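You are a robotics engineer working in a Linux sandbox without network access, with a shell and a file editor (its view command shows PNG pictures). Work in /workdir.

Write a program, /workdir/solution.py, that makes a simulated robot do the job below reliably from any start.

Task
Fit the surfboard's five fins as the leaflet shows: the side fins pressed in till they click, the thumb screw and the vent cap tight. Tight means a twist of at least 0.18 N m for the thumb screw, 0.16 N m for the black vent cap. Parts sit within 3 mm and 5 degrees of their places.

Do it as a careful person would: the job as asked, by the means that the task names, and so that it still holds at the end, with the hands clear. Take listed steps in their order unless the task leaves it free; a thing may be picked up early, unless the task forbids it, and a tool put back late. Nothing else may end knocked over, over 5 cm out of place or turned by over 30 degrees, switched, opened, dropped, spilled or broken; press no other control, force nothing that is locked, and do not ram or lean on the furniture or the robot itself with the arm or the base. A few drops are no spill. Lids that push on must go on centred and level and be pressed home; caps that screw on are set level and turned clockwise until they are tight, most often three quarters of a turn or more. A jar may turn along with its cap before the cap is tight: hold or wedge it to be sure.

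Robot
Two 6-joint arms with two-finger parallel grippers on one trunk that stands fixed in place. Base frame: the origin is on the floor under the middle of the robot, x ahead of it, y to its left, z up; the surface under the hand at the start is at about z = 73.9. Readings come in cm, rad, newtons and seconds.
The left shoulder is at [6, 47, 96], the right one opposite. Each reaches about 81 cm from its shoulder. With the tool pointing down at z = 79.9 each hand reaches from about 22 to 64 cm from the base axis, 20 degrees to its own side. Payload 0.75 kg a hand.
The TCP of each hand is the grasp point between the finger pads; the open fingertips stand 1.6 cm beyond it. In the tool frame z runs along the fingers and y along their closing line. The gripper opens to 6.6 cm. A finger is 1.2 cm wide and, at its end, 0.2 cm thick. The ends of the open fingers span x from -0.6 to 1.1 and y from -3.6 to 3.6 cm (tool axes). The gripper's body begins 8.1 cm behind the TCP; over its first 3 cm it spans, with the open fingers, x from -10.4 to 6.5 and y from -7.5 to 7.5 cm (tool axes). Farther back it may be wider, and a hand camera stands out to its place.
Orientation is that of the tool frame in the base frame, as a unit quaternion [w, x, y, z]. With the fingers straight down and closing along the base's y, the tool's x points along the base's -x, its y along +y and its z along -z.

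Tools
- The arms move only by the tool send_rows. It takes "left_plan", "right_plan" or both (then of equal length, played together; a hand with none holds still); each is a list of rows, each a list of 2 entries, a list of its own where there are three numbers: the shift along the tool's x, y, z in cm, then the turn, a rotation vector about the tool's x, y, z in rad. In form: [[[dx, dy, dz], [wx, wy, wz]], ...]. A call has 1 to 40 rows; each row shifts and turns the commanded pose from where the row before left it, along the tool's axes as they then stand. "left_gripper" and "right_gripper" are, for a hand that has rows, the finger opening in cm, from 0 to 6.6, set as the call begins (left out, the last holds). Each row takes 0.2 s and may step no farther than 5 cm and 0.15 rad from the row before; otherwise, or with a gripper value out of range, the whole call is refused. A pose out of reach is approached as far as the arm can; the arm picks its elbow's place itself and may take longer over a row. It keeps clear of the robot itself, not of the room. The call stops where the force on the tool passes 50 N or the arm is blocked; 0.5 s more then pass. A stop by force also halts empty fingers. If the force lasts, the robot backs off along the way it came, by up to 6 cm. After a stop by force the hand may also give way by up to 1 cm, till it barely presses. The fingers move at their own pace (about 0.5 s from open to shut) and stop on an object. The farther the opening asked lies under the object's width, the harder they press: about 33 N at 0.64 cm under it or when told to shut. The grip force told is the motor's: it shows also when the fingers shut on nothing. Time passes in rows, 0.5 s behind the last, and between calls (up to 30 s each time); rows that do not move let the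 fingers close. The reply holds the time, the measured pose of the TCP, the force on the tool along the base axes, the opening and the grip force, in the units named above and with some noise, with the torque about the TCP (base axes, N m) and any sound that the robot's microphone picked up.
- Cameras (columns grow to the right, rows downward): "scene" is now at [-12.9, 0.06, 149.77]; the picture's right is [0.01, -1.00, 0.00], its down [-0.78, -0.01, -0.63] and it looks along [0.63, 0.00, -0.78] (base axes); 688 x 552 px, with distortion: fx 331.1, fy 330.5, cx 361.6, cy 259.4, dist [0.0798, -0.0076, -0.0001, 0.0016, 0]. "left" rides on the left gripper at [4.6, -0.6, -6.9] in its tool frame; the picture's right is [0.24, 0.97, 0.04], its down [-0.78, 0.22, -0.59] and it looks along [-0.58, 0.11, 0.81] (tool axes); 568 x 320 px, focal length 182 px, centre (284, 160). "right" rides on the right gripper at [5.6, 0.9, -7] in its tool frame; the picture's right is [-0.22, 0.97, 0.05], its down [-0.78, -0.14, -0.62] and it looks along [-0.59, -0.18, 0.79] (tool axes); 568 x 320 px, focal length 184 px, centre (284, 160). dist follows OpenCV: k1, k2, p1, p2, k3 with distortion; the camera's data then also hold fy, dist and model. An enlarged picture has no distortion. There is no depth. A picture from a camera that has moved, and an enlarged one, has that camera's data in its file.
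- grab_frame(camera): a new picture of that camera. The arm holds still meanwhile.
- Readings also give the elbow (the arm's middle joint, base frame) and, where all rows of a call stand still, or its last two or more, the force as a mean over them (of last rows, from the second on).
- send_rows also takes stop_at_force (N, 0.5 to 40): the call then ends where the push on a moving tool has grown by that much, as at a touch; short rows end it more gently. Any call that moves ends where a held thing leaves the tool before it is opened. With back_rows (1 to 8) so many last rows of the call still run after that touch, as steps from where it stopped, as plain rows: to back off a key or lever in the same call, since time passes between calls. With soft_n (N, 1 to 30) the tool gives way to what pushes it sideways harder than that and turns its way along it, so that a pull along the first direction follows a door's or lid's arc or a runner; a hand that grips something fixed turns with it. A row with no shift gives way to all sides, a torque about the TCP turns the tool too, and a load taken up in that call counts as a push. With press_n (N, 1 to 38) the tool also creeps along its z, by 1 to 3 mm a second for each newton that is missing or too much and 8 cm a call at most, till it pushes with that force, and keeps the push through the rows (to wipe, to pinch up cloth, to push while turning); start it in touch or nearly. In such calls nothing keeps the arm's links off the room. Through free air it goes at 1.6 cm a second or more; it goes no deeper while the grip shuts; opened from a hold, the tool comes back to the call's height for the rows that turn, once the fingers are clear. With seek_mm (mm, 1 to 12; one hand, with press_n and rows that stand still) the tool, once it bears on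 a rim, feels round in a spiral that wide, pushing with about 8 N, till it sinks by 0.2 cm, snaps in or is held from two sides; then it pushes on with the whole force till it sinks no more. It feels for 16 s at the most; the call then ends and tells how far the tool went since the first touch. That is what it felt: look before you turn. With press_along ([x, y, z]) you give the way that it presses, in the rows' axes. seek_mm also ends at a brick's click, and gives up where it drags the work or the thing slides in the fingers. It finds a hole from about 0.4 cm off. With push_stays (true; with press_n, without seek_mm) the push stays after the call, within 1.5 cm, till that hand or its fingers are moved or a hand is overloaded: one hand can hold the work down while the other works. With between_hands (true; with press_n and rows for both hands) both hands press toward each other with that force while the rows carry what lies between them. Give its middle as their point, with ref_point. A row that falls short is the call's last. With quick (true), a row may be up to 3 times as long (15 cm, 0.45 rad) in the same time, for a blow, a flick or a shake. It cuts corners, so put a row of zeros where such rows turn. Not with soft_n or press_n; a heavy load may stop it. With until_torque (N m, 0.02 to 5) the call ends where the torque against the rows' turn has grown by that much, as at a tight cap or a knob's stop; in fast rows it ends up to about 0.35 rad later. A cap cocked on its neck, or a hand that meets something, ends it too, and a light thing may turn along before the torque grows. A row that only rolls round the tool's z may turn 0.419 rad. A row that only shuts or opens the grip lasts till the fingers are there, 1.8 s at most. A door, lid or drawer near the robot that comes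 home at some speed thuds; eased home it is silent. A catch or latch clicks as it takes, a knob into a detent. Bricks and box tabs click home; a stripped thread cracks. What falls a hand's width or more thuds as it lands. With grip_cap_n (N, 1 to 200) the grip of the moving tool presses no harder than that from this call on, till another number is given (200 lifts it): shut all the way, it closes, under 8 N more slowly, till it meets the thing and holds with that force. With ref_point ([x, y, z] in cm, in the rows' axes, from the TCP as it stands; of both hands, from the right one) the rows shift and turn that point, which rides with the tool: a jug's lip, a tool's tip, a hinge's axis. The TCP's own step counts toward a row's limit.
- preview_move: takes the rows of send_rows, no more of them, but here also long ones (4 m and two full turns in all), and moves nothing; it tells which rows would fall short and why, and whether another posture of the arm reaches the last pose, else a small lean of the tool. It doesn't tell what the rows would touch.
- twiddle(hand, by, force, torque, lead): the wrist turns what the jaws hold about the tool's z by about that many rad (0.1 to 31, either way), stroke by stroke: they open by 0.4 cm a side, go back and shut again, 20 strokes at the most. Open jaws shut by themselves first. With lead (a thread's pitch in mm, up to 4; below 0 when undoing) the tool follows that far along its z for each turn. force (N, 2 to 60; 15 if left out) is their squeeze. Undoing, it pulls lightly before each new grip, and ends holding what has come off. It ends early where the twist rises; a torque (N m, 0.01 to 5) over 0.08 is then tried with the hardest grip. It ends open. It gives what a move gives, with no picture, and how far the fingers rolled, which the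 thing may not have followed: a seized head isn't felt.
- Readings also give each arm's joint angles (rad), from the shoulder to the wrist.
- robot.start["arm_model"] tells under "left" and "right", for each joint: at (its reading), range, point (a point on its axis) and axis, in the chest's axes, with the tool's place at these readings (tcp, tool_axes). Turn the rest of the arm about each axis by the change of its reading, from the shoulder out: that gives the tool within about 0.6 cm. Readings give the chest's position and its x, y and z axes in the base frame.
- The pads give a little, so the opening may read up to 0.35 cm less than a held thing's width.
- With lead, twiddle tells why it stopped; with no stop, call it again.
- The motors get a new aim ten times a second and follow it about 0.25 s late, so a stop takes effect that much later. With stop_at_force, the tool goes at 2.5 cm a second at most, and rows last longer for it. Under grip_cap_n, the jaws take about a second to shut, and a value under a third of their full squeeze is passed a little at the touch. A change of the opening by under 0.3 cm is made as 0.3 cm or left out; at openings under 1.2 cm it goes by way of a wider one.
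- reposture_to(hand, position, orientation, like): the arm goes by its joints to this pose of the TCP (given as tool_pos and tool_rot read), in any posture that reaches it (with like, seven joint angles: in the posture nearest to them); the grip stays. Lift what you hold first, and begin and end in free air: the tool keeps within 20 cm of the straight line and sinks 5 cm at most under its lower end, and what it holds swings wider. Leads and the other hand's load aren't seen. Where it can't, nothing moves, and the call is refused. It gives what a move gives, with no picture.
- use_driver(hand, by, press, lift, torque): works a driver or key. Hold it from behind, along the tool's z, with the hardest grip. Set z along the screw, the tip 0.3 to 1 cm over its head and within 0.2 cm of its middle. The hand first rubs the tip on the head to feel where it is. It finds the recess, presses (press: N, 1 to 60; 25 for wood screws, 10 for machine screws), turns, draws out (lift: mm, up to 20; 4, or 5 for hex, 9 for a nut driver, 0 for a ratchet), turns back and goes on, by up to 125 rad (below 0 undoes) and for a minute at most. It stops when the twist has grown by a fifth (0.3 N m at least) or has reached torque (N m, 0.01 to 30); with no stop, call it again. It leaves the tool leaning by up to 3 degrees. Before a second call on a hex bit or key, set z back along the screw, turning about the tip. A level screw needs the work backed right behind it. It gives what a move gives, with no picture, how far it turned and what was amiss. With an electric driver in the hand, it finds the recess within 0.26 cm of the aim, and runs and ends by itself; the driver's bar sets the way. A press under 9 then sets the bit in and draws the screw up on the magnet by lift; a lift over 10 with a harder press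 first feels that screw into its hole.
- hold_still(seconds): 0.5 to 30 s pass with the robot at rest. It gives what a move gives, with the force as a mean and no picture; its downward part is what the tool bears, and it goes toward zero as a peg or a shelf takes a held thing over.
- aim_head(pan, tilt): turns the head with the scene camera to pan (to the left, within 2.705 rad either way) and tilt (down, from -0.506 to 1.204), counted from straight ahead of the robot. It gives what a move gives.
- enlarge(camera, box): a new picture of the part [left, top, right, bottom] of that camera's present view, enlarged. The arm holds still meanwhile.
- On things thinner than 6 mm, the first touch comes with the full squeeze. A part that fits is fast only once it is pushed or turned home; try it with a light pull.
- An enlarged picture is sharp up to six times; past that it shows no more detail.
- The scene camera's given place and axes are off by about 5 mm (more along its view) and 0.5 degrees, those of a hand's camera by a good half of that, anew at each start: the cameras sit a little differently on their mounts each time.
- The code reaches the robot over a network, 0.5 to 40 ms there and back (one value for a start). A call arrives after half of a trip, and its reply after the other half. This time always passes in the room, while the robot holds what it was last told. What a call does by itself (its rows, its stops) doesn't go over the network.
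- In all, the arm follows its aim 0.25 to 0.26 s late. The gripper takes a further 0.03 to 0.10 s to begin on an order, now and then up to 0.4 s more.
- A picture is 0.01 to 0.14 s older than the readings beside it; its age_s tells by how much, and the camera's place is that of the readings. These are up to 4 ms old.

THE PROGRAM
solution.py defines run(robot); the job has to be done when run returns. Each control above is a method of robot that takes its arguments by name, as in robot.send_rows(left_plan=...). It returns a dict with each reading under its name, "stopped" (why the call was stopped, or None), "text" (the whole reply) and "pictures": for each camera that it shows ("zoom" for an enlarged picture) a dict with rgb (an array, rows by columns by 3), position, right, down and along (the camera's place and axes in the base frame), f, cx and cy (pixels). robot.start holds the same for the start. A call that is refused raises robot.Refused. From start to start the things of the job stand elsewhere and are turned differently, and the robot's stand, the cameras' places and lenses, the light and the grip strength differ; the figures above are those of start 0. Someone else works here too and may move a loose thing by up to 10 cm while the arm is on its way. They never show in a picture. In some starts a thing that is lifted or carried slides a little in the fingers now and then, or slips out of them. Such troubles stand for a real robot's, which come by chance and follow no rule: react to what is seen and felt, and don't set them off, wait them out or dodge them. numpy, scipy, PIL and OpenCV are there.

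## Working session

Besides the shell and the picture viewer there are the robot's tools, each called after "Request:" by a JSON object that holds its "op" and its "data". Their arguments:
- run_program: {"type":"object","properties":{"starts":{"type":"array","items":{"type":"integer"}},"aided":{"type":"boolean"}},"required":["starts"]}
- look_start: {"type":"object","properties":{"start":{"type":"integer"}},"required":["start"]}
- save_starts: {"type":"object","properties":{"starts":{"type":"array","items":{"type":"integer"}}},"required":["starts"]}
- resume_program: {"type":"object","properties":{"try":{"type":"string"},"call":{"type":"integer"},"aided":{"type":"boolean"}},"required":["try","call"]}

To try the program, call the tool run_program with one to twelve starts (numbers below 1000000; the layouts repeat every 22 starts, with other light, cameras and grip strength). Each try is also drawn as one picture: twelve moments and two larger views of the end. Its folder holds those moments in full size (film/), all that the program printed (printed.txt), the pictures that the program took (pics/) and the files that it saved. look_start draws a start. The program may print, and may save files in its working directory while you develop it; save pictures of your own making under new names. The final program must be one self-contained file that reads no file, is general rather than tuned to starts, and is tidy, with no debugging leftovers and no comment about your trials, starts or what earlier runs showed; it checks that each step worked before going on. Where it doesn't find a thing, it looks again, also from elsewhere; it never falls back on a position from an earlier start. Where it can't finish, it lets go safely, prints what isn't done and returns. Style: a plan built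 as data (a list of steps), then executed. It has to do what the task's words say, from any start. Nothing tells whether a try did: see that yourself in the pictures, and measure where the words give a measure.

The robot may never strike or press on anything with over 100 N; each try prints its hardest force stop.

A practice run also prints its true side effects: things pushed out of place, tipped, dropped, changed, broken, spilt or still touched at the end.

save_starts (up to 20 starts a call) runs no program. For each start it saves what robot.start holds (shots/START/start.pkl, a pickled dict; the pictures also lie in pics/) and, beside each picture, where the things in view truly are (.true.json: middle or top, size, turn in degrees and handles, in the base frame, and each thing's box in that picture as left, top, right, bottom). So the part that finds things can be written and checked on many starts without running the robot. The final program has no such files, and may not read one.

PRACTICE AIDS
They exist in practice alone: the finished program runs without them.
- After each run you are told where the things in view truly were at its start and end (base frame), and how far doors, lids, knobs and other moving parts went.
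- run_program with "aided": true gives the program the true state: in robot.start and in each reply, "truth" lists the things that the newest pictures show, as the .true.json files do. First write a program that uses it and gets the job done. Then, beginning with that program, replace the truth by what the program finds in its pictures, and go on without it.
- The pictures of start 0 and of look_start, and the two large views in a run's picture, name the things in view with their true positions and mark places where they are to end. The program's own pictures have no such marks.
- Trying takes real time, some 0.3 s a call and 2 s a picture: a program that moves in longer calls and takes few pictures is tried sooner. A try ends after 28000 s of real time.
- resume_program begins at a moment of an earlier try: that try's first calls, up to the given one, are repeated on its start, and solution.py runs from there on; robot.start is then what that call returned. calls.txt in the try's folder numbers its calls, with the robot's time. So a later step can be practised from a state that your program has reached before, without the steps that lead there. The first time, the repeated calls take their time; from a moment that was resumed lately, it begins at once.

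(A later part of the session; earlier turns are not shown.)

Request:
{"op": "run_program", "data": {"starts": [0,5,6,8,15,16,17,21,3,7,11,19], "aided": true}}

```text
start 0: the program ran to its end; ended at 1741 s after 1103 calls; force stops 0; side effects: none; picture: runs/053_start0/film.png
truly, at the start (base frame, cm): red centre fin middle [54.3, 4.2, 81.8], turned -90.0 degrees; orange fin middle [31.4, 2.2, 80.9], turned -90.0 degrees; orange fin middle [37.0, 2.2, 80.9], turned -90.0 degrees; yellow fin middle [42.6, 2.5, 79.6], turned -90.0 degrees; yellow fin middle [48.2, 2.5, 79.6], turned -90.0 degrees; thumb screw middle [29.5, -14.4, 76.4], turned -139.0 degrees; black vent cap middle [34.9, -12.8, 76.4], turned 54.0 degrees; screw holder middle [32.2, -13.6, 75.0], turned -73.0 degrees; fin holder middle [42.6, 3.4, 75.1], turned -90.0 degrees
truly, at the end (base frame, cm): red centre fin middle [48.5, 24.4, 87.8], turned -87.0 degrees; orange fin middle [31.4, 2.2, 80.9], turned -90.0 degrees; orange fin middle [37.0, 2.2, 80.9], turned -90.0 degrees; yellow fin middle [42.6, 2.5, 79.6], turned -90.0 degrees; yellow fin middle [48.3, 2.4, 79.6], turned -91.0 degrees; thumb screw middle [48.1, 33.0, 82.9], turned 41.0 degrees; black vent cap middle [46.3, 9.2, 77.7], turned 19.0 degrees
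set the thumb screw in: DROP knob
set the vent cap in: DROP knob
set the vent cap in: the vent cap lies out of reach
set the vent cap in: the vent cap lies out of reach
set the vent cap in: something has slipped out of the left hand
set the vent cap in: the vent cap lies out of reach
set the vent cap in: the vent cap is not to be seen where it fell
GAVE UP set the vent cap in

start 5: the program ran to its end; ended at 1266 s after 780 calls; force stops 0; side effects: none; picture: runs/053_start5/film.png
truly, at the start (base frame, cm): red centre fin middle [61.9, -7.4, 81.6], turned -106.0 degrees; orange fin middle [38.6, -2.9, 80.6], turned -107.0 degrees; orange fin middle [44.2, -4.5, 80.6], turned -106.0 degrees; yellow fin middle [49.8, -5.8, 79.3], turned -106.0 degrees; yellow fin middle [55.3, -7.4, 79.3], turned -106.0 degrees; thumb screw middle [36.0, -23.2, 75.9], turned 149.0 degrees; black vent cap middle [41.5, -25.2, 75.9], turned -148.0 degrees; screw holder middle [38.8, -24.2, 74.6], turned -110.0 degrees; fin holder middle [50.1, -4.9, 74.7], turned -106.0 degrees
truly, at the end (base frame, cm): red centre fin middle [49.8, 20.5, 87.7], turned -85.0 degrees; orange fin middle [38.6, -2.9, 80.6], turned -107.0 degrees; orange fin middle [44.1, -4.5, 80.6], turned -106.0 degrees; yellow fin middle [49.8, -5.8, 79.3], turned -106.0 degrees; yellow fin middle [55.3, -7.4, 79.3], turned -106.0 degrees; thumb screw middle [49.1, 29.3, 82.7], turned -178.0 degrees; black vent cap middle [48.0, 42.3, 82.3], turned -76.0 degrees; screw holder middle [38.9, -24.3, 74.6], turned -108.0 degrees
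set the thumb screw in: DROP knob
set the vent cap in: DROP knob
DONE

start 6: the program ran to its end; ended at 1026 s after 636 calls; force stops 0; side effects: none; picture: runs/053_start6/film.png
truly, at the start (base frame, cm): red centre fin middle [61.5, -5.2, 83.9], turned -88.0 degrees; orange fin middle [35.7, -8.4, 82.8], turned -88.0 degrees; orange fin middle [42.1, -8.2, 82.8], turned -88.0 degrees; yellow fin middle [48.4, -7.6, 81.4], turned -88.0 degrees; yellow fin middle [54.7, -7.4, 81.4], turned -88.0 degrees; thumb screw middle [54.7, -26.0, 77.7], turned -73.0 degrees; black vent cap middle [60.6, -28.3, 77.7], turned -154.0 degrees; fin holder middle [48.4, -6.6, 76.4], turned -88.0 degrees; screw holder middle [57.6, -27.1, 76.2], turned -111.0 degrees
truly, at the end (base frame, cm): red centre fin middle [51.5, 17.6, 90.7], turned -89.0 degrees; orange fin middle [32.8, -8.6, 82.8], turned -89.0 degrees; orange fin middle [40.2, -8.4, 82.8], turned -89.0 degrees; yellow fin middle [46.5, -7.9, 81.4], turned -89.0 degrees; yellow fin middle [52.9, -7.8, 81.4], turned -89.0 degrees; thumb screw middle [51.2, 27.3, 85.1], turned -23.0 degrees; black vent cap middle [40.1, 2.5, 76.2], turned -42.0 degrees
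set the thumb screw in: DROP knob
set the vent cap in: DROP knob
set the vent cap in: the vent cap lies out of reach
set the vent cap in: the vent cap lies out of reach
set the vent cap in: the vent cap is not to be seen where it fell
set the vent cap in: the vent cap lies out of reach
set the vent cap in: the vent cap lies out of reach
GAVE UP set the vent cap in

start 8: the program ran to its end; ended at 1159 s after 727 calls; force stops 0; side effects: none; picture: runs/053_start8/film.png
truly, at the start (base frame, cm): red centre fin middle [58.3, -10.2, 82.6], turned -103.0 degrees; orange fin middle [33.2, -6.8, 81.5], turned -103.0 degrees; orange fin middle [39.2, -8.1, 81.5], turned -103.0 degrees; yellow fin middle [45.3, -9.2, 80.1], turned -103.0 degrees; yellow fin middle [51.3, -10.6, 80.1], turned -103.0 degrees; thumb screw middle [39.7, -25.3, 76.5], turned -10.0 degrees; black vent cap middle [45.2, -28.3, 76.5], turned -110.0 degrees; screw holder middle [42.5, -26.8, 75.1], turned -119.0 degrees; fin holder middle [45.5, -8.2, 75.2], turned -103.0 degrees; leaflet middle [74.0, -16.6, 87.8], turned -95.0 degrees
truly, at the end (base frame, cm): red centre fin middle [50.9, 18.5, 89.2], turned -94.0 degrees; orange fin middle [33.2, -6.8, 81.5], turned -103.0 degrees; orange fin middle [39.2, -8.2, 81.5], turned -103.0 degrees; yellow fin middle [45.3, -9.2, 80.1], turned -103.0 degrees; yellow fin middle [51.3, -10.6, 80.1], turned -103.0 degrees; thumb screw middle [51.6, 27.9, 83.7], turned 10.0 degrees; black vent cap middle [50.6, 9.9, 84.6], turned 167.0 degrees
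set the thumb screw in: DROP knob
set the vent cap in: DROP knob
set the vent cap in: the vent cap lies out of reach
set the vent cap in: the vent cap lies out of reach
set the vent cap in: the vent cap lies out of reach
set the vent cap in: the vent cap lies out of reach
set the vent cap in: the vent cap lies out of reach
GAVE UP set the vent cap in

start 15: the program ran to its end; ended at 412 s after 289 calls; force stops 0; side effects: none; picture: runs/053_start15/film.png
truly, at the start (base frame, cm): red centre fin middle [62.3, -9.8, 82.3], turned -102.0 degrees; orange fin middle [38.6, -6.8, 81.3], turned -102.0 degrees; orange fin middle [44.3, -8.0, 81.3], turned -102.0 degrees; yellow fin middle [50.1, -9.0, 80.0], turned -102.0 degrees; yellow fin middle [55.7, -10.2, 80.0], turned -102.0 degrees; thumb screw middle [43.0, -26.0, 76.6], turned 43.0 degrees; black vent cap middle [48.3, -23.8, 76.6], turned -30.0 degrees; screw holder middle [45.7, -24.9, 75.3], turned -68.0 degrees; fin holder middle [50.3, -8.0, 75.4], turned -102.0 degrees
truly, at the end (base frame, cm): red centre fin middle [55.0, 18.5, 88.5], turned -93.0 degrees; orange fin middle [38.6, -6.8, 81.3], turned -102.0 degrees; orange fin middle [44.3, -8.0, 81.3], turned -102.0 degrees; yellow fin middle [50.1, -9.0, 80.0], turned -102.0 degrees; yellow fin middle [55.7, -10.2, 80.0], turned -102.0 degrees; thumb screw middle [42.6, 8.9, 75.7], turned 95.0 degrees; black vent cap middle [46.4, 17.8, 85.4], turned 35.0 degrees
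set the thumb screw in: DROP knob
set the thumb screw in: the thumb screw lies out of reach
set the thumb screw in: the thumb screw lies out of reach
set the thumb screw in: the thumb screw lies out of reach
set the thumb screw in: the thumb screw lies out of reach
set the thumb screw in: the thumb screw lies out of reach
GAVE UP set the thumb screw in

start 16: the program ran to its end; ended at 407 s after 280 calls; force stops 0; side effects: fin screw on the floor; picture: runs/053_start16/film.png
truly, at the start (base frame, cm): red centre fin middle [55.9, -2.7, 82.8], turned -89.0 degrees; orange fin middle [32.5, -5.3, 81.8], turned -89.0 degrees; orange fin middle [38.2, -5.1, 81.8], turned -89.0 degrees; yellow fin middle [44.0, -4.7, 80.5], turned -89.0 degrees; yellow fin middle [49.7, -4.6, 80.5], turned -89.0 degrees; thumb screw middle [32.6, -27.1, 77.2], turned -162.0 degrees; black vent cap middle [38.0, -29.2, 77.2], turned 168.0 degrees; screw holder middle [35.3, -28.2, 75.9], turned -111.0 degrees; fin holder middle [44.0, -3.8, 76.0], turned -89.0 degrees
truly, at the end (base frame, cm): red centre fin middle [50.8, 16.2, 89.0], turned -90.0 degrees; orange fin middle [32.5, -5.3, 81.8], turned -89.0 degrees; orange fin middle [38.2, -5.1, 81.8], turned -89.0 degrees; yellow fin middle [44.0, -4.7, 80.5], turned -89.0 degrees; yellow fin middle [49.7, -4.6, 80.5], turned -89.0 degrees; thumb screw middle [55.1, 118.4, 1.9], turned 15.0 degrees; black vent cap middle [42.8, 12.4, 85.8], turned -80.0 degrees
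set the thumb screw in: DROP knob
set the thumb screw in: the thumb screw is not to be seen where it fell
set the thumb screw in: the thumb screw is not to be seen where it fell
set the thumb screw in: the thumb screw is not to be seen where it fell
set the thumb screw in: the thumb screw is not to be seen where it fell
set the thumb screw in: the thumb screw is not to be seen where it fell
GAVE UP set the thumb screw in

start 17: the program ran to its end; ended at 1943 s after 1241 calls; force stops 0; side effects: none; picture: runs/053_start17/film.png
truly, at the start (base frame, cm): red centre fin middle [54.7, -1.8, 83.1], turned -84.0 degrees; orange fin middle [31.2, -6.4, 82.1], turned -84.0 degrees; orange fin middle [37.0, -5.8, 82.1], turned -84.0 degrees; yellow fin middle [42.8, -4.9, 80.8], turned -84.0 degrees; yellow fin middle [48.6, -4.2, 80.8], turned -84.0 degrees; thumb screw middle [45.0, -22.9, 77.4], turned -148.0 degrees; black vent cap middle [50.8, -21.8, 77.4], turned 152.0 degrees; fin holder middle [42.7, -3.9, 76.1], turned -84.0 degrees; screw holder middle [47.9, -22.4, 76.0], turned -80.0 degrees; leaflet middle [71.5, -13.6, 88.6], turned -96.0 degrees
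truly, at the end (base frame, cm): red centre fin middle [52.0, 18.7, 89.3], turned -91.0 degrees; orange fin middle [31.2, -6.4, 82.1], turned -84.0 degrees; orange fin middle [37.0, -5.8, 82.1], turned -84.0 degrees; yellow fin middle [42.8, -4.9, 80.8], turned -84.0 degrees; yellow fin middle [48.6, -4.2, 80.8], turned -84.0 degrees; thumb screw middle [52.0, 27.6, 84.2], turned -148.0 degrees; black vent cap middle [52.1, 40.7, 83.8], turned 62.0 degrees; screw holder middle [48.0, -22.3, 76.0], turned -80.0 degrees
set the thumb screw in: DROP knob
set the thumb screw in: something has slipped out of the left hand
set the thumb screw in: the thumb screw has to be taken anew from its top
set the thumb screw in: something has slipped out of the left hand
set the vent cap in: DROP knob
DONE

start 21: the program ran to its end; ended at 1136 s after 718 calls; force stops 0; side effects: none; picture: runs/053_start21/film.png
truly, at the start (base frame, cm): red centre fin middle [52.9, 3.7, 82.0], turned -93.0 degrees; orange fin middle [29.4, 2.7, 81.0], turned -93.0 degrees; orange fin middle [35.1, 2.4, 81.0], turned -93.0 degrees; yellow fin middle [40.8, 2.5, 79.7], turned -93.0 degrees; yellow fin middle [46.6, 2.2, 79.7], turned -93.0 degrees; thumb screw middle [49.8, -14.0, 76.4], turned -127.0 degrees; black vent cap middle [54.4, -17.5, 76.4], turned -89.0 degrees; fin holder middle [40.9, 3.4, 75.1], turned -93.0 degrees; screw holder middle [52.1, -15.8, 75.0], turned -127.0 degrees
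truly, at the end (base frame, cm): red centre fin middle [51.0, 20.8, 88.1], turned -94.0 degrees; orange fin middle [29.4, 2.7, 81.0], turned -93.0 degrees; orange fin middle [35.1, 2.4, 81.0], turned -93.0 degrees; yellow fin middle [40.8, 2.5, 79.7], turned -93.0 degrees; yellow fin middle [46.6, 2.2, 79.7], turned -93.0 degrees; thumb screw middle [51.6, 29.5, 83.1], turned 55.0 degrees; black vent cap middle [48.0, 20.0, 83.8], turned 93.0 degrees
set the thumb screw in: DROP knob
set the thumb screw in: the thumb screw has to be taken anew from its top
set the vent cap in: DROP knob
set the vent cap in: the vent cap lies out of reach
set the vent cap in: the vent cap lies out of reach
set the vent cap in: the vent cap lies out of reach
set the vent cap in: the vent cap lies out of reach
set the vent cap in: the vent cap lies out of reach
GAVE UP set the vent cap in

start 3: the program ran to its end; ended at 408 s after 282 calls; force stops 0; side effects: none; picture: runs/053_start3/film.png
truly, at the start (base frame, cm): red centre fin middle [59.4, -8.5, 82.2], turned -94.0 degrees; orange fin middle [34.5, -8.8, 81.2], turned -94.0 degrees; orange fin middle [40.6, -9.2, 81.2], turned -94.0 degrees; yellow fin middle [46.6, -9.4, 79.8], turned -94.0 degrees; yellow fin middle [52.7, -9.8, 79.8], turned -94.0 degrees; thumb screw middle [32.6, -23.1, 76.3], turned -63.0 degrees; black vent cap middle [38.5, -24.4, 76.3], turned -124.0 degrees; screw holder middle [35.6, -23.7, 74.9], turned -102.0 degrees; fin holder middle [46.7, -8.4, 75.0], turned -94.0 degrees
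truly, at the end (base frame, cm): red centre fin middle [52.7, 16.2, 88.7], turned -93.0 degrees; orange fin middle [34.5, -8.8, 81.2], turned -95.0 degrees; orange fin middle [40.6, -9.3, 81.2], turned -95.0 degrees; yellow fin middle [46.6, -9.4, 79.8], turned -95.0 degrees; yellow fin middle [52.7, -9.9, 79.8], turned -95.0 degrees; thumb screw middle [43.4, 13.0, 74.6], turned 23.0 degrees; black vent cap middle [43.8, 12.9, 85.4], turned -24.0 degrees
set the thumb screw in: DROP knob
set the thumb screw in: the thumb screw is not to be seen where it fell
set the thumb screw in: the thumb screw is not to be seen where it fell
set the thumb screw in: the thumb screw is not to be seen where it fell
set the thumb screw in: the thumb screw is not to be seen where it fell
set the thumb screw in: the thumb screw is not to be seen where it fell
GAVE UP set the thumb screw in

start 7: the program ran to its end; ended at 396 s after 270 calls; force stops 0; side effects: none; picture: runs/053_start7/film.png
truly, at the start (base frame, cm): red centre fin middle [60.4, -10.7, 82.7], turned -106.0 degrees; orange fin middle [36.2, -6.1, 81.6], turned -106.0 degrees; orange fin middle [42.0, -7.7, 81.6], turned -106.0 degrees; yellow fin middle [47.8, -9.0, 80.3], turned -106.0 degrees; yellow fin middle [53.6, -10.7, 80.3], turned -106.0 degrees; thumb screw middle [47.2, -23.7, 76.8], turned 169.0 degrees; black vent cap middle [53.1, -24.8, 76.8], turned 167.0 degrees; screw holder middle [50.2, -24.3, 75.4], turned -101.0 degrees; fin holder middle [48.1, -8.1, 75.5], turned -106.0 degrees
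truly, at the end (base frame, cm): red centre fin middle [51.3, 16.1, 89.1], turned -90.0 degrees; orange fin middle [36.2, -6.1, 81.6], turned -106.0 degrees; orange fin middle [42.0, -7.8, 81.6], turned -106.0 degrees; yellow fin middle [47.8, -9.1, 80.3], turned -106.0 degrees; yellow fin middle [53.6, -10.7, 80.3], turned -106.0 degrees; thumb screw middle [44.4, 21.3, 75.5], turned -27.0 degrees; black vent cap middle [43.4, 10.3, 85.8], turned -91.0 degrees
set the thumb screw in: DROP knob
set the thumb screw in: the thumb screw is not to be seen where it fell
set the thumb screw in: the thumb screw is not to be seen where it fell
set the thumb screw in: the thumb screw is not to be seen where it fell
set the thumb screw in: the thumb screw is not to be seen where it fell
set the thumb screw in: the thumb screw is not to be seen where it fell
GAVE UP set the thumb screw in

start 11: the program ran to its end; ended at 438 s after 310 calls; force stops 0; side effects: fin screw on the floor; picture: runs/053_start11/film.png
truly, at the start (base frame, cm): red centre fin middle [57.5, -1.8, 81.7], turned -84.0 degrees; orange fin middle [34.1, -6.3, 80.7], turned -84.0 degrees; orange fin middle [39.9, -5.7, 80.7], turned -84.0 degrees; yellow fin middle [45.6, -4.8, 79.4], turned -82.0 degrees; yellow fin middle [51.4, -4.2, 79.4], turned -84.0 degrees; thumb screw middle [50.2, -23.9, 76.0], turned 44.0 degrees; black vent cap middle [56.0, -23.6, 76.0], turned 67.0 degrees; fin holder middle [45.5, -3.9, 74.7], turned -84.0 degrees; screw holder middle [53.1, -23.8, 74.6], turned -86.0 degrees
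truly, at the end (base frame, cm): red centre fin middle [53.1, 18.2, 87.9], turned -91.0 degrees; orange fin middle [32.2, -6.8, 80.7], turned -85.0 degrees; orange fin middle [38.1, -6.1, 80.7], turned -85.0 degrees; yellow fin middle [43.9, -5.2, 79.4], turned -83.0 degrees; yellow fin middle [49.7, -4.7, 79.4], turned -85.0 degrees; thumb screw middle [37.5, 16.0, 0.7], turned 113.0 degrees; black vent cap middle [45.5, 12.8, 84.7], turned 152.0 degrees
set the thumb screw in: DROP knob
set the thumb screw in: the thumb screw is not to be seen where it fell
set the thumb screw in: the thumb screw is not to be seen where it fell
set the thumb screw in: the thumb screw is not to be seen where it fell
set the thumb screw in: the thumb screw is not to be seen where it fell
set the thumb screw in: the thumb screw is not to be seen where it fell
GAVE UP set the thumb screw in

start 19: the program ran to its end; ended at 533 s after 402 calls; force stops 0; side effects: none; picture: runs/053_start19/film.png
truly, at the start (base frame, cm): red centre fin middle [60.4, -6.2, 83.1], turned -90.0 degrees; orange fin middle [36.3, -8.3, 82.1], turned -90.0 degrees; orange fin middle [42.2, -8.3, 82.1], turned -90.0 degrees; yellow fin middle [48.1, -8.0, 80.8], turned -90.0 degrees; yellow fin middle [54.0, -8.0, 80.8], turned -90.0 degrees; thumb screw middle [39.7, -20.4, 77.4], turned 160.0 degrees; black vent cap middle [45.1, -22.9, 77.4], turned 56.0 degrees; screw holder middle [42.4, -21.6, 76.0], turned -115.0 degrees; fin holder middle [48.1, -7.0, 76.1], turned -90.0 degrees
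truly, at the end (base frame, cm): 
set the thumb screw in: DROP knob
set the thumb screw in: the thumb screw lies out of reach
set the thumb screw in: the thumb screw lies out of reach
set the thumb screw in: the thumb screw lies out of reach
set the thumb screw in: the thumb screw lies out of reach
set the thumb screw in: the thumb screw lies out of reach
GAVE UP set the thumb screw in
```

```bash
cd /workdir; grep -H -E "^TROUBLE.*(slipped|does not hold)" runs/03[679]_*/out.txt runs/04[2349]_*/out.txt runs/05[23]_*/out.txt | sed -e 's/runs\///; s/_start/_/; s/\/out.txt:TROUBLE//; s/something has slipped out of the/slip/' -e "s/'//g; s/, move, follow, drive//" | grep -v "052_5 " | cut -c1-110
```

```text
036_37 #138 slip right hand [fetch_holder, move_holder, travel]
036_38 #144 slip right hand [fetch_holder, move_holder]
036_38 #1021 slip right hand [return_holder, move_holder, travel]
036_60 #607 slip right hand [return_holder, move_holder, travel]
036_63 #143 slip right hand [fetch_holder, move_holder, travel]
039_72 #654 slip right hand [return_holder, move_holder]
039_81 #160 slip right hand [fetch_holder, move_holder]
039_83 #68 slip right hand [insert, pick]
039_87 #823 slip right hand [return_holder, move_holder, travel]
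039_88 #225 the left hand does not hold the thumb screw [tighten, g, clasp, check_hold]
039_88 #242 the left hand does not hold the thumb screw [tighten, g, clasp, check_hold]
039_88 #261 the left hand does not hold the thumb screw [tighten, g, clasp, check_hold]
039_88 #283 the left hand does not hold the thumb screw [tighten, g, clasp, check_hold]
042_80 #176 slip right hand [fetch_holder, move_holder]
042_80 #738 slip right hand [return_holder, move_holder, travel]
042_92 #207 slip left hand [insert, pick]
043_105 #688 slip right hand [return_holder, move_holder, travel]
043_107 #770 slip right hand [return_holder, move_holder, travel]
044_118 #65 slip right hand [insert, pick]
044_119 #187 slip left hand [insert, pick]
049_122 #828 slip right hand [insert, pick]
049_123 #190 slip right hand [fetch_holder, move_holder, travel]
049_123 #199 the right hand does not hold the screw holder [fetch_holder, move_holder, _sih, see_in_hand, chec
049_123 #774 slip right hand [return_holder, move_holder]
049_123 #814 slip right hand [return_holder, move_holder, travel]
049_127 #872 slip right hand [insert, pick]
049_130 #194 slip left hand [insert, set_in, travel]
049_130 #267 the left hand does not hold the thumb screw [insert, pick, g, clasp, check_hold]
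052_17 #241 the left hand does not hold the thumb screw [insert, _kp, pick, g, clasp, check_hold]
052_17 #303 slip left hand [insert, set_in, feel_in, move]
052_8 #320 slip left hand [insert, lay_down, set_down, travel]
053_0 #1059 slip left hand [insert, set_in, travel]
053_17 #253 slip left hand [insert, set_in, travel]
053_17 #407 slip left hand [insert, set_in, feel_in, move]
```

```bash
cd /workdir && cp -r src src_053 && cat src/10_geom.py src/35_board.py && sed -n '1,146p' src/50_fins.py; dev/build.sh final; awk 'length>120{print FILENAME": "FNR": "length}' src/*.py | tr '\n' ' '
```

```text
import contextlib
import itertools

import cv2
import numpy as np
from scipy.optimize import least_squares
from scipy.spatial.transform import Rotation

inv, norm, rad = np.linalg.inv, np.linalg.norm, np.radians
X, Y, Z = np.eye(3)


class Trouble(Exception):
    """A step did not work."""


class Missing(Trouble):
    """A thing is not where it was looked for."""


# ---------------------------------------------------------------- geometry

def turn(vector):
    return Rotation.from_rotvec(vector).as_matrix()


def frame(axes=np.eye(3), place=(0, 0, 0)):
    pose = np.eye(4)
    pose[:3, :3], pose[:3, 3] = axes, place
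    return pose


def carry(pose, points):
    return np.asarray(points, float) @ pose[:3, :3].T + pose[:3, 3]


def shifted(pose, by):
    return frame(pose[:3, :3], pose[:3, 3] + by)


def nudged(pose, by):
    """The pose shifted by by[:3] and turned about its own origin by by[3:]."""
    return frame(turn(by[3:]) @ pose[:3, :3], pose[:3, 3] + by[:3])


def gap(start, goal):
    """The nudge that takes start to goal."""
    spin = Rotation.from_matrix(goal[:3, :3] @ start[:3, :3].T).as_rotvec()
    return np.r_[goal[:3, 3] - start[:3, 3], spin]


def unit(vectors):
    return vectors / (norm(vectors, axis=-1, keepdims=True) + 1e-12)


def upright(place, yaw):
    return frame(turn(Z * yaw), place)


def yaw_of(pose):
    return np.arctan2(pose[1, 0], pose[0, 0])


def tilt_of(pose):
    return np.arccos(np.clip(pose[2, 2], -1, 1))


def hand_pose(place, yaw=0, lean=0, side=0):
    """Fingers down with the tool's x along yaw, then leant toward its x and y (degrees)."""
    down = np.diag([1., -1, -1])
    return frame(turn(Z * rad(yaw)) @ down @ turn(Y * rad(lean)) @ turn(-X * rad(side)), place)


def backed(pose, by):
    """The hand's pose drawn back along its fingers."""
    return shifted(pose, -by * pose[:3, 2])


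# ---------------------------------------------------------------- the things' shapes
# Measures are in cm at size 1. A thing's x points to the board's tail and its z up.

class Boxes:
    """The black boxes in the board's face; the origin is the middle of the centre fin's."""

    ROUGH = .01
    HEIGHT = 9.2        # of the face over the bench
    PLACES = {"centre": (0, 0, 12.8, 2.27), "screw": (-10, 0, 2.27, 1.97), "vent": (-23.5, 0, 2.76, 2.46),
              "far rear": (-4.5, 11.2, 6.45, 2.02), "near rear": (-4.5, -11.2, 6.45, 2.02),
              "far front": (-17.5, 15, 8.47, 2.02), "near front": (-17.5, -15, 8.47, 2.02)}
    HALF_WIDTHS = [(-90, 25), (-28, 22), (-10, 19), (0, 16), (7, 13), (12.8, 10)]

    def __init__(self, size):
        points, normals = [], []
        for (x, y, length, width), sign in itertools.product(self.PLACES.values(), (1, -1)):
            for t in np.linspace(.3 - length / 2, length / 2 - .3, int(length / .35)):
                points.append((x + t, y + sign * width / 2, 0))
                normals.append(sign * Y)
            for t in np.array([-.8, -.6, -.4, .4, .6, .8]) * width / 2:
                points.append((x + sign * length / 2, y + t, 0))
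                normals.append(sign * X)
        self.points, self.normals = size * np.array(points), np.array(normals)

    def outline(self, eye):
        along = np.cross(Z, self.normals)
        normals = unit(np.cross(self.points - eye, along))
        return self.points, normals * np.sign((normals * self.normals).sum(1))[:, None]

    @staticmethod
    def fitting(inside, outside):
        face = np.percentile(np.nan_to_num(outside[..., 1]), 85)
        return 1. * ((outside[..., 1] > np.maximum(1.4 * inside[..., 1] + 15, .55 * face))
                     & (outside[..., 1] > .95 * outside[..., 0]) & (inside[..., 0] < 1.4 * inside[..., 2] + 12))

    def contrast(self, picture, poses):
        """How well the boxes show, for each of the board's poses in the camera's frame."""
        green = blurred(picture.rgb[..., 1], 1.2)
        sides = [sample(green, picture.pixels((self.points[::3] + k * self.normals[::3])
                                              @ poses[:, :3, :3].transpose(0, 2, 1) + poses[:, None, :3, 3]))
                 for k in (-.6, .6, -2.9)]
        return np.nan_to_num(np.minimum(sides[1], sides[2]) - sides[0]).clip(-10, 80).mean(1)


# ---------------------------------------------------------------- fins

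def by_faces(grip):
    """Whether a grip, which is the hand's pose in the fin's frame, closes on the fin's faces or on its edges."""
    return abs(grip[1, 1]) > .7


def opening_for(grip):
    return 3.2 if by_faces(grip) else 4.4


def tip_grip(shape, lean=55):
    return backed(hand_pose(shape.spot(.4, .76), 180, lean), .9)


def all_grips(shape):
    """Grips on the faces from all sides, and on the edges of the tip for a fin that lies flat."""
    spots = [shape.spot(*shares) for shares in ((.4, .76), (.03, .43), (-.2, .15), (.27, .15))]
    faces = [backed(hand_pose(spot, yaw, lean), .9) for spot in spots for yaw in (0, 180) for lean in range(15, 360, 20)]
    edges = [frame(turn(side * np.pi / 2 * X), shape.spot(.55, .875))
             @ backed(hand_pose((.1 - shape.thick / 2) * Z, flip + side * 35, lean), 1.65)
             for side in (1, -1) for flip in (0, 180) for lean in (0, 12, -12, 24, -24, 36, -36)]
    return [grip for grip in faces + edges if clearance(grip, opening_for(grip), shape.points) > .25]


def apart(held, grip):
    """The distance between the hand that holds a fin and the one that comes to take it."""
    points = gripper_points(opening_for(grip))
    return min(clearance(backed(grip, back), opening_for(grip), carry(backed(held, gone), points))
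               for back, gone in ((0, 0), (3, 0), (0, 3)))


class FinWork:
    """The right hand takes a fin out of the holder and passes it to the left, which fits it."""

    ROW = [("orange", -12), ("orange", -6), ("yellow", 0), ("yellow", 6), ("red", 12)]
    HOLDER_HALF, HOLDER_HEIGHT = np.array([7.5, 15]), 2.6

    def __init__(self, rig):
        self.rig, self.holder, self.slid = rig, None, 0
        self.fitted, self.clicks_before = rig.fitted, 0
        self.taken = None       # the fin that has left the holder and is not home yet
        self.clutter = np.zeros((0, 3))     # points all over what else stands on the bench

    def waiting(self):
        """The fins that are not in their boxes yet, with their poses in the holder; the last is next."""
        return [(Fin(name, self.rig.size, True), frame(place=self.rig.size * y * Y))
                for name, y in self.ROW[:len(self.ROW) - len(self.fitted)]]

    def standing(self):
        """The fins that stand in the holder or in their boxes, with their poses."""
        waiting = self.waiting()[:-1 if self.taken else None]
        return [*((shape, self.holder @ seat) for shape, seat in waiting),
                *((shape, self.rig.seat(box)) for box, shape in self.fitted.items())]

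    def obstacles(self):
        """Points all over the fins and their holder."""
        top = self.rig.size * grid(-self.HOLDER_HALF, self.HOLDER_HALF, 0, 1.5).reshape(-1, 3)
        return np.concatenate([carry(self.holder, top), *(carry(pose, shape.filled()) for shape, pose in self.standing())])

    def find_holder(self):
        rig = self.rig
        places = grid((22, -38), (72, 22), rig.bench + self.HOLDER_HEIGHT * rig.size, .6).reshape(-1, 3)
        turns = turn(rad(np.arange(-150, -29, 4))[:, None] * Z)
        for picture in rig.surveys(np.r_[places - 8 * X, places + 15 * Z]):
            score, holder = search(self.waiting(), [picture], places[~rig.over_board(places, -2)], turns)[0]
            if score > .15:
                self.holder = holder
                with contextlib.suppress(Missing):
                    return self.see_waiting(0)
        raise Missing("no fins are to be seen in the holder")

    def see_waiting(self, index, arm=None):
        """The pose of a waiting fin, which must stand or lean near where the holder was last seen."""
        shape, seat = self.waiting()[index]
        body = Body(shape, self.holder @ seat, (.6, .6, .15, .04, .005, .04))
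        leaning = [body.pose @ frame(turn(lean * X)) for lean in (.17, -.17)]
        pose = self.rig.measure(body, "in the holder", arm, guesses=leaning)
        self.holder = upright(np.r_[pose[:2, 3], self.holder[2, 3]], yaw_of(pose)) @ inv(seat)
        return pose

    def find_fallen(self, shape, last):
        """The pose of a fin that has got loose at the last one, however it stands or lies."""
        rig, middle, near = self.rig, frame(place=-shape.spot(.1, .35)), last[:3, 3]
        places = np.reshape([grid(near[:2] - 23, near[:2] + 23, rig.bench + z, .6) for z in np.arange(.3, 17, .6)], (-1, 3))
        angles = [(yaw, side * roll, pitch) for yaw in range(0, 360, 10) for side in (1, -1)
                  for roll in (6, 25, 45, 65, 87) for pitch in ((-8, 6, 35, 70, 100) if roll < 80 else (0,))]
        for arm in sorted(rig.arms.values(), key=lambda arm: norm(arm.shoulder - near)):
            rig.peer(arm, near)
            pictures = [rig.without_hands(rig.look(camera, places)) for camera in ("scene", arm.side)]
            for picture, (other, pose) in itertools.product(pictures, self.standing()):
                picture.hide(carry(pose, other.points))
            shown = [sample(blurred(np.nan_to_num(shape.likeness(each.rgb), nan=.3), 6), each.project(places))
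                     for each in pictures]
            likely = places[np.argsort(np.nan_to_num(shown).prod(0))[-1500:]]
            found = search([(shape, middle)], pictures, likely, Rotation.from_euler("ZXY", angles, True).as_matrix())
            found.sort(key=lambda each: each[0] * (norm(gap(last, each[1])[3:]) / 10 - 1))
            try:
                return self.see_fallen(shape, arm, *(pose @ middle for _, pose in found[:14]))
            except Missing:
                continue
            finally:
                rig.park(arm)
        raise Missing(f"the {shape.title} is lost")

    def see_fallen(self, shape, arm, pose, *guesses):
        spread, least = ((1., .2), .55) if guesses else ((.3, .03), .42)
        return self.rig.measure(Body(shape, pose, spread), "where it fell", arm, (1.8, 1.2, .8, .5, .3, .15), least, guesses)

    def way_out(self, shape, pose):
        """The fin's poses out of its slot, out from under the board, and up."""
        risen = shifted(pose if tilt_of(pose) > .3 else upright(pose[:3, 3], yaw_of(pose)), (shape.depth + .7) * Z)
        ways = turn(np.arange(8)[:, None] * np.pi / 4 * Z) @ self.rig.board[:3, 0]
        for drawn in (shifted(risen, by * way) for by in itertools.count() for way in ways):
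            if risen[2, 3] > self.rig.board[2, 3] or not self.rig.over_board(carry(drawn, shape.points), 1.5).any():
                return [risen, drawn, shifted(drawn, 14 * Z)]

    def pick_grip(self, shape, pose, spare):
        """The right hand's leeway and pose at the tip of a fin that stands there."""
        hands = [pose @ tip_grip(shape, lean) for lean in (55, 60, 50, 65, 45, 70, 40)]
        return max(((min(.05, self.rig.right.leeway(hand, backed(hand, 5), spare=spare)), hand) for hand in hands),
                   key=lambda choice: choice[0])

    def grasp(self, fin, arm, grip, see):
        """Take hold of the fin; see() gives its pose once the hand is near."""
        over = self.rig.bench + (30 if self.taken else 22)
        arm.travel(backed(fin.pose @ grip, 6), over, opening_for(grip))
        for back in (5, 0):
            fin.put(see())
            arm.move(backed(fin.pose @ grip, back), 1., within=.15)
        fin.clasp(arm)
        if by_faces(grip) and arm.reading("width") > fin.shape.thick + .3:
            fin.release(opening_for(grip))
            raise Trouble(f"something else is caught with the {fin.shape.title}")
        return fin

    def grasp_waiting(self, index):
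        rig = self.rig
        fin = Part(rig, Fin(self.waiting()[index][0].name, rig.size), self.see_waiting(index))
        leeway, hand = self.pick_grip(fin.shape, fin.pose, .4)
        if leeway < 0:
            raise Trouble(f"the {fin.shape.title} is out of reach")
        return self.grasp(fin, rig.right, inv(fin.pose) @ hand, lambda: self.see_waiting(index, rig.right))

    def grasp_fallen(self, fin, wanted):
        """Take a fin that has got loose with the hand and the grip that lead most easily to the wanted one."""
src/37_shapes.py: 51: 121 src/37_shapes.py: 205: 124 src/40_rig.py: 47: 121 src/40_rig.py: 208: 125 src/50_fins.py: 19: 121 src/50_fins.py: 59: 123 src/50_fins.py: 85: 124 src/50_fins.py: 108: 125 src/50_fins.py: 215: 122 src/60_knobs.py: 60: 123 src/60_knobs.py: 71: 125 src/60_knobs.py: 144: 127 src/60_knobs.py: 161: 123 src/60_knobs.py: 167: 123 src/60_knobs.py: 207: 127 src/60_knobs.py: 240: 125 src/60_knobs.py: 246: 121 src/60_knobs.py: 249: 123 
```

```bash
cd /workdir && sed -n '164,226p;243,375p' src/50_fins.py
```

```text
    def slide_holder(self, fin, by):
        """Slide the holder along its row by a fin that stands in it."""
        way = by * self.holder[:3, 1]
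        fin.arm.move(shifted(fin.arm.pose(), way), .4)
        self.holder, self.slid = shifted(self.holder, way), self.slid + by

    def draw_near(self):
        """Bring the next fin within the right hand's reach."""
        arm, (shape, _), pose = self.rig.right, self.waiting()[-1], self.see_waiting(-1)
        if self.pick_grip(shape, pose, .9)[0] < 0:
            nearer = (by for by in range(12) if self.pick_grip(shape, shifted(pose, -by * pose[:3, 1]), 2.5)[0] > 0)
            by = next(nearer, 12)
            handle = self.grasp_waiting(0)
            self.slide_holder(handle, -by)
            handle.release(opening_for(handle.seat))
            arm.move(backed(arm.pose(), 6), 1.)
            self.rig.park(arm)
            self.find_holder()

    def pick(self, wanted):
        """Lift the next fin out of the holder, or from where it has fallen."""
        if self.taken:
            fin = self.grasp_fallen(self.taken, wanted)
        else:
            self.find_holder()
            self.draw_near()
            fin = self.grasp_waiting(-1)
            if self.slid and len(self.waiting()) == 1:
                self.slide_holder(fin, -self.slid)
        self.rig.carried = self.taken = fin
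        risen, drawn, high = map(fin.hand_for, self.way_out(fin.shape, fin.pose))
        fin.arm.move(risen, .4, within=.3)
        fin.arm.move(drawn, 1.)
        fin.arm.move(fin.arm.reachable(high), 2.)
        return fin

    def see_held(self, fin, viewer):
        """Measure how the fin sits in the hand; held by its faces, it can only slide and swing in the pads' plane."""
        reaches = (1.8, 1.2, .8, .5, .3, .15)
        if not by_faces(fin.seat):
            return fin.see_in_hand(viewer, (.5, .1), reaches)
        normal = fin.seat[:3, 1] * np.sign(fin.seat[1, 1])
        fin.seat = frame(turn(np.cross(normal, Y)) @ fin.seat[:3, :3], fin.seat[:3, 3] * (1, 0, 1))
        if viewer is not fin.arm:
            return fin.see_in_hand(viewer, (.5, .1, .5, .015, .1, .015), reaches)
        self.rig.locate(viewer)
        fin.see_in_hand(None, (.5, .02, .5, .005, .1, .005), reaches)
        body = Body(fin.shape, fin.pose, (.2, .1, .2, .008, .03, .008))
        fin.put(self.rig.measure(body, "in the hand", viewer, (.2, .15, .15)), viewer)

    def passes(self, shape, arm, held, wanted):
        """The room between the hands, and the grips by which they take the fin in turn till the left has it as wanted."""
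        if arm is self.rig.right and apart(held, wanted) > .3:
            return apart(held, wanted), [wanted]
        if arm is self.rig.left and norm(gap(held, wanted)[:3]) < 2 and norm(gap(held, wanted)[3:]) < .3:
            return np.inf, []
        last = [wanted] if arm is self.rig.left else [tip_grip(shape), wanted]
        choices = ((min(apart(held, grip), apart(grip, last[0])), [grip, *last])
                   for grip in all_grips(shape) if by_faces(grip))
        return max(choices, key=lambda choice: choice[0])

    def meeting(self, fin, grip):
        """The fin's pose between the hands, in which each comes at it from its own side."""
        taker.move(backed(fin.pose @ grip, 6), 1., within=.2)
        taker.move(fin.pose @ grip, 1.)
        self.see_held(fin, taker)
        taker.move(fin.pose @ grip, .5, within=.12)
        opening = opening_for(fin.seat)
        fin.clasp(taker)
        giver.grip(opening)
        giver.move(backed(giver.pose(), 7), 1.5)
        rig.park(giver)

    def lean_needed(self, pose, grip):
        """The least tilt of the fin toward the robot with which the left hand gets it to the pose."""
        for tilt in rad(np.arange(0, 25, .5)):
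            hand = pose @ frame(turn(X * tilt)) @ grip
            if self.rig.left.leeway(hand, shifted(hand, 2.5 * Z)) > 0:
                break
        return tilt

    def grip_for(self, shape, box):
        grips = [backed(hand_pose(shape.spot(.03, .43), 0, lean), .9) for lean in (35, 30, 40, 45, 50)]
        return min(grips, key=lambda grip: self.lean_needed(self.rig.seat(box), grip))

    def mouth(self, fin, box):
        """The pose in which the held fin's tab meets its slot."""
        seat = self.rig.seat(box)
        return seat @ frame(turn(X * self.lean_needed(seat, inv(fin.seat)))) @ frame(place=fin.shape.depth * Z)

    def set_in(self, fin, box):
        """Bring the tab over its slot and feel it in; if one end catches, try again nearer the other."""
        rig, arm, along = self.rig, self.rig.left, 0
        hand = fin.hand_for(self.mouth(fin, box))
        arm.travel(shifted(hand, 2 * Z), hand[2, 3] + 15 * rig.size)
        self.see_held(fin, arm)
        for spread in (.2, .3, .4):
            arm.move(fin.hand_for(shifted(self.mouth(fin, box), .9 * Z)), .5, within=.12)
            self.see_held(fin, arm)
            mouth = self.mouth(fin, box) @ frame(place=along * X)
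            arm.move(fin.hand_for(shifted(mouth, .3 * Z)), .5, within=.08)
            enough = .45 - tilt_of(mouth) / 2       # a leaning tab wedges early
            if fin.feel_in(mouth, enough, spread):
                fin.sink(mouth, fin.shape.depth + .2)
                self.see_held(fin, arm)
                beside = carry(inv(rig.seat(box)) @ fin.pose, -fin.shape.depth * Z)[1]
                pitch = gap(frame(), inv(mouth) @ fin.pose)[4]
                if self.clicked or (abs(beside) < .25 and abs(pitch) < rad(3) and fin.depth(mouth) > enough - .07):
                    return mouth
                along += np.clip(3 * pitch, -.15, .15)
            fin.lift_off(mouth, .9)
        raise Trouble(f"the {fin.shape.title} does not go into its box")

    @property
    def clicked(self):
        return self.rig.link.clicks > self.clicks_before

    def let_stand(self, fin, box):
        """Let go of the fin in its slot; one that leans is nudged upright with the open fingers."""
        arm, seat = self.rig.left, self.rig.seat(box)
        hand, leans = arm.pose(), tilt_of(fin.pose) > .03
        between = carry(shifted(seat, (fin.pose - seat)[2, 3] * Z) @ inv(fin.seat), Z)
        opening = opening_for(fin.seat)
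        fin.release(1.7)
        if leans:
            turns = (turn(seat[:3, 0] * more) @ hand[:3, :3] for more in rad(np.arange(0, 15, .5)))
            goals = (frame(axes, between - axes[:, 2]) for axes in turns)
            arm.move(next((goal for goal in goals if arm.leeway(goal) > 0), hand), .2, within=.12)
        arm.grip(opening)
        back = np.cross(seat[:3, 1], np.cross(seat[:3, 1], arm.pose()[:3, 2]))
        arm.move(arm.reachable(shifted(arm.pose(), 7 * back), 0), 1.)

    def insert(self, box):
        """Bring the next fin and stand it in its box."""
        rig, (shape, _) = self.rig, self.waiting()[-1]
        if rig.carried or not self.taken or not self.stands(self.misfit(shape, box)):
            wanted = self.grip_for(shape, box)
            fin = rig.carried or self.pick(wanted)
            if not by_faces(fin.seat):
                self.see_held(fin, fin.arm)
            for grip in self.passes(fin.shape, fin.arm, inv(fin.seat), wanted)[1]:
                self.hand_over(fin, grip)
            self.clicks_before = rig.link.clicks
            mouth = self.set_in(fin, box)
            for force in (5,) if box == "centre" or tilt_of(mouth) > .03 else (5, 10, 15, 20):
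                if not self.clicked:
                    fin.bear(mouth, force, .1)
            self.let_stand(fin, box)
        self.fitted[box], self.taken = shape, None

    def misfit(self, shape, box):
        """How far the fin in the box is shifted along and turned about each of its axes, or None if none is there."""
        body = Body(shape, self.rig.seat(box), (.1, .03, .5, .03, .05, .01))
        leaning = [body.pose @ frame(turn(lean * X), .4 * Z) for lean in (.15, -.15)]
        self.rig.park(self.rig.left)
        with contextlib.suppress(Missing):
            pose = self.rig.measure(body, "in its box", None, (1.2, .8, .5, .3, .15), guesses=leaning)
            return abs(gap(frame(), inv(self.rig.seat(box)) @ pose))

    @staticmethod
    def stands(misfit):
        """Whether a fin is so far in its slot that a press from above takes it home."""
        return misfit is not None and (misfit < (.5, .4, 1.1, rad(14), rad(5), rad(4))).all()

    def press_on_top(self, shape, box, forces):
        """Press the fin down with the shut fingers on its edge above the tab, till it clicks."""
        arm, seat, spot = self.rig.left, self.rig.seat(box), shape.spot(.14, .805)
        hands = [seat @ hand_pose(spot, -90, -lean) @ frame(place=(-.3, 0, -1.65)) for lean in range(40)]
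        hand = max(hands, key=lambda each: min(.08, arm.leeway(each, shifted(each, 3 * Z))))
        arm.travel(shifted(hand, 3 * Z), hand[2, 3] + 5, 0)
        arm.move(shifted(hand, .9 * Z), .5, within=.08)
        for force in (0, 0, 1, 2, *forces):
            if not self.clicked and arm.reading("contact_force")[2] < 38:
                arm.bear([shifted(hand, (arm.pose()[2, 3] - hand[2, 3] - .2) * Z)], force, carry(seat, spot))
        arm.relax()
        arm.move(shifted(hand, 3 * Z), 1.)

    def press_home(self, box, clicks):
        """Make sure that the fin is all the way in and, if its box has a catch, that this has clicked."""
        if box not in self.fitted:
            self.insert(box)
        shape = self.fitted[box]
        for presses in range(3):
            misfit = self.misfit(shape, box)
            if not self.stands(misfit):
                break
            if norm(misfit[:3]) < .3 and norm(misfit[3:]) < rad(4) and (self.clicked or presses == 2 or not clicks):
                return
            if presses < 2:
                self.clicks_before = self.rig.link.clicks
                self.press_on_top(shape, box, range(5, 36 if clicks else 16, 5))
        del self.fitted[box]
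        self.taken = Part(self.rig, Fin(shape.name, shape.size), self.rig.seat(box))
        raise Trouble(f"the {shape.title} is not home")
```

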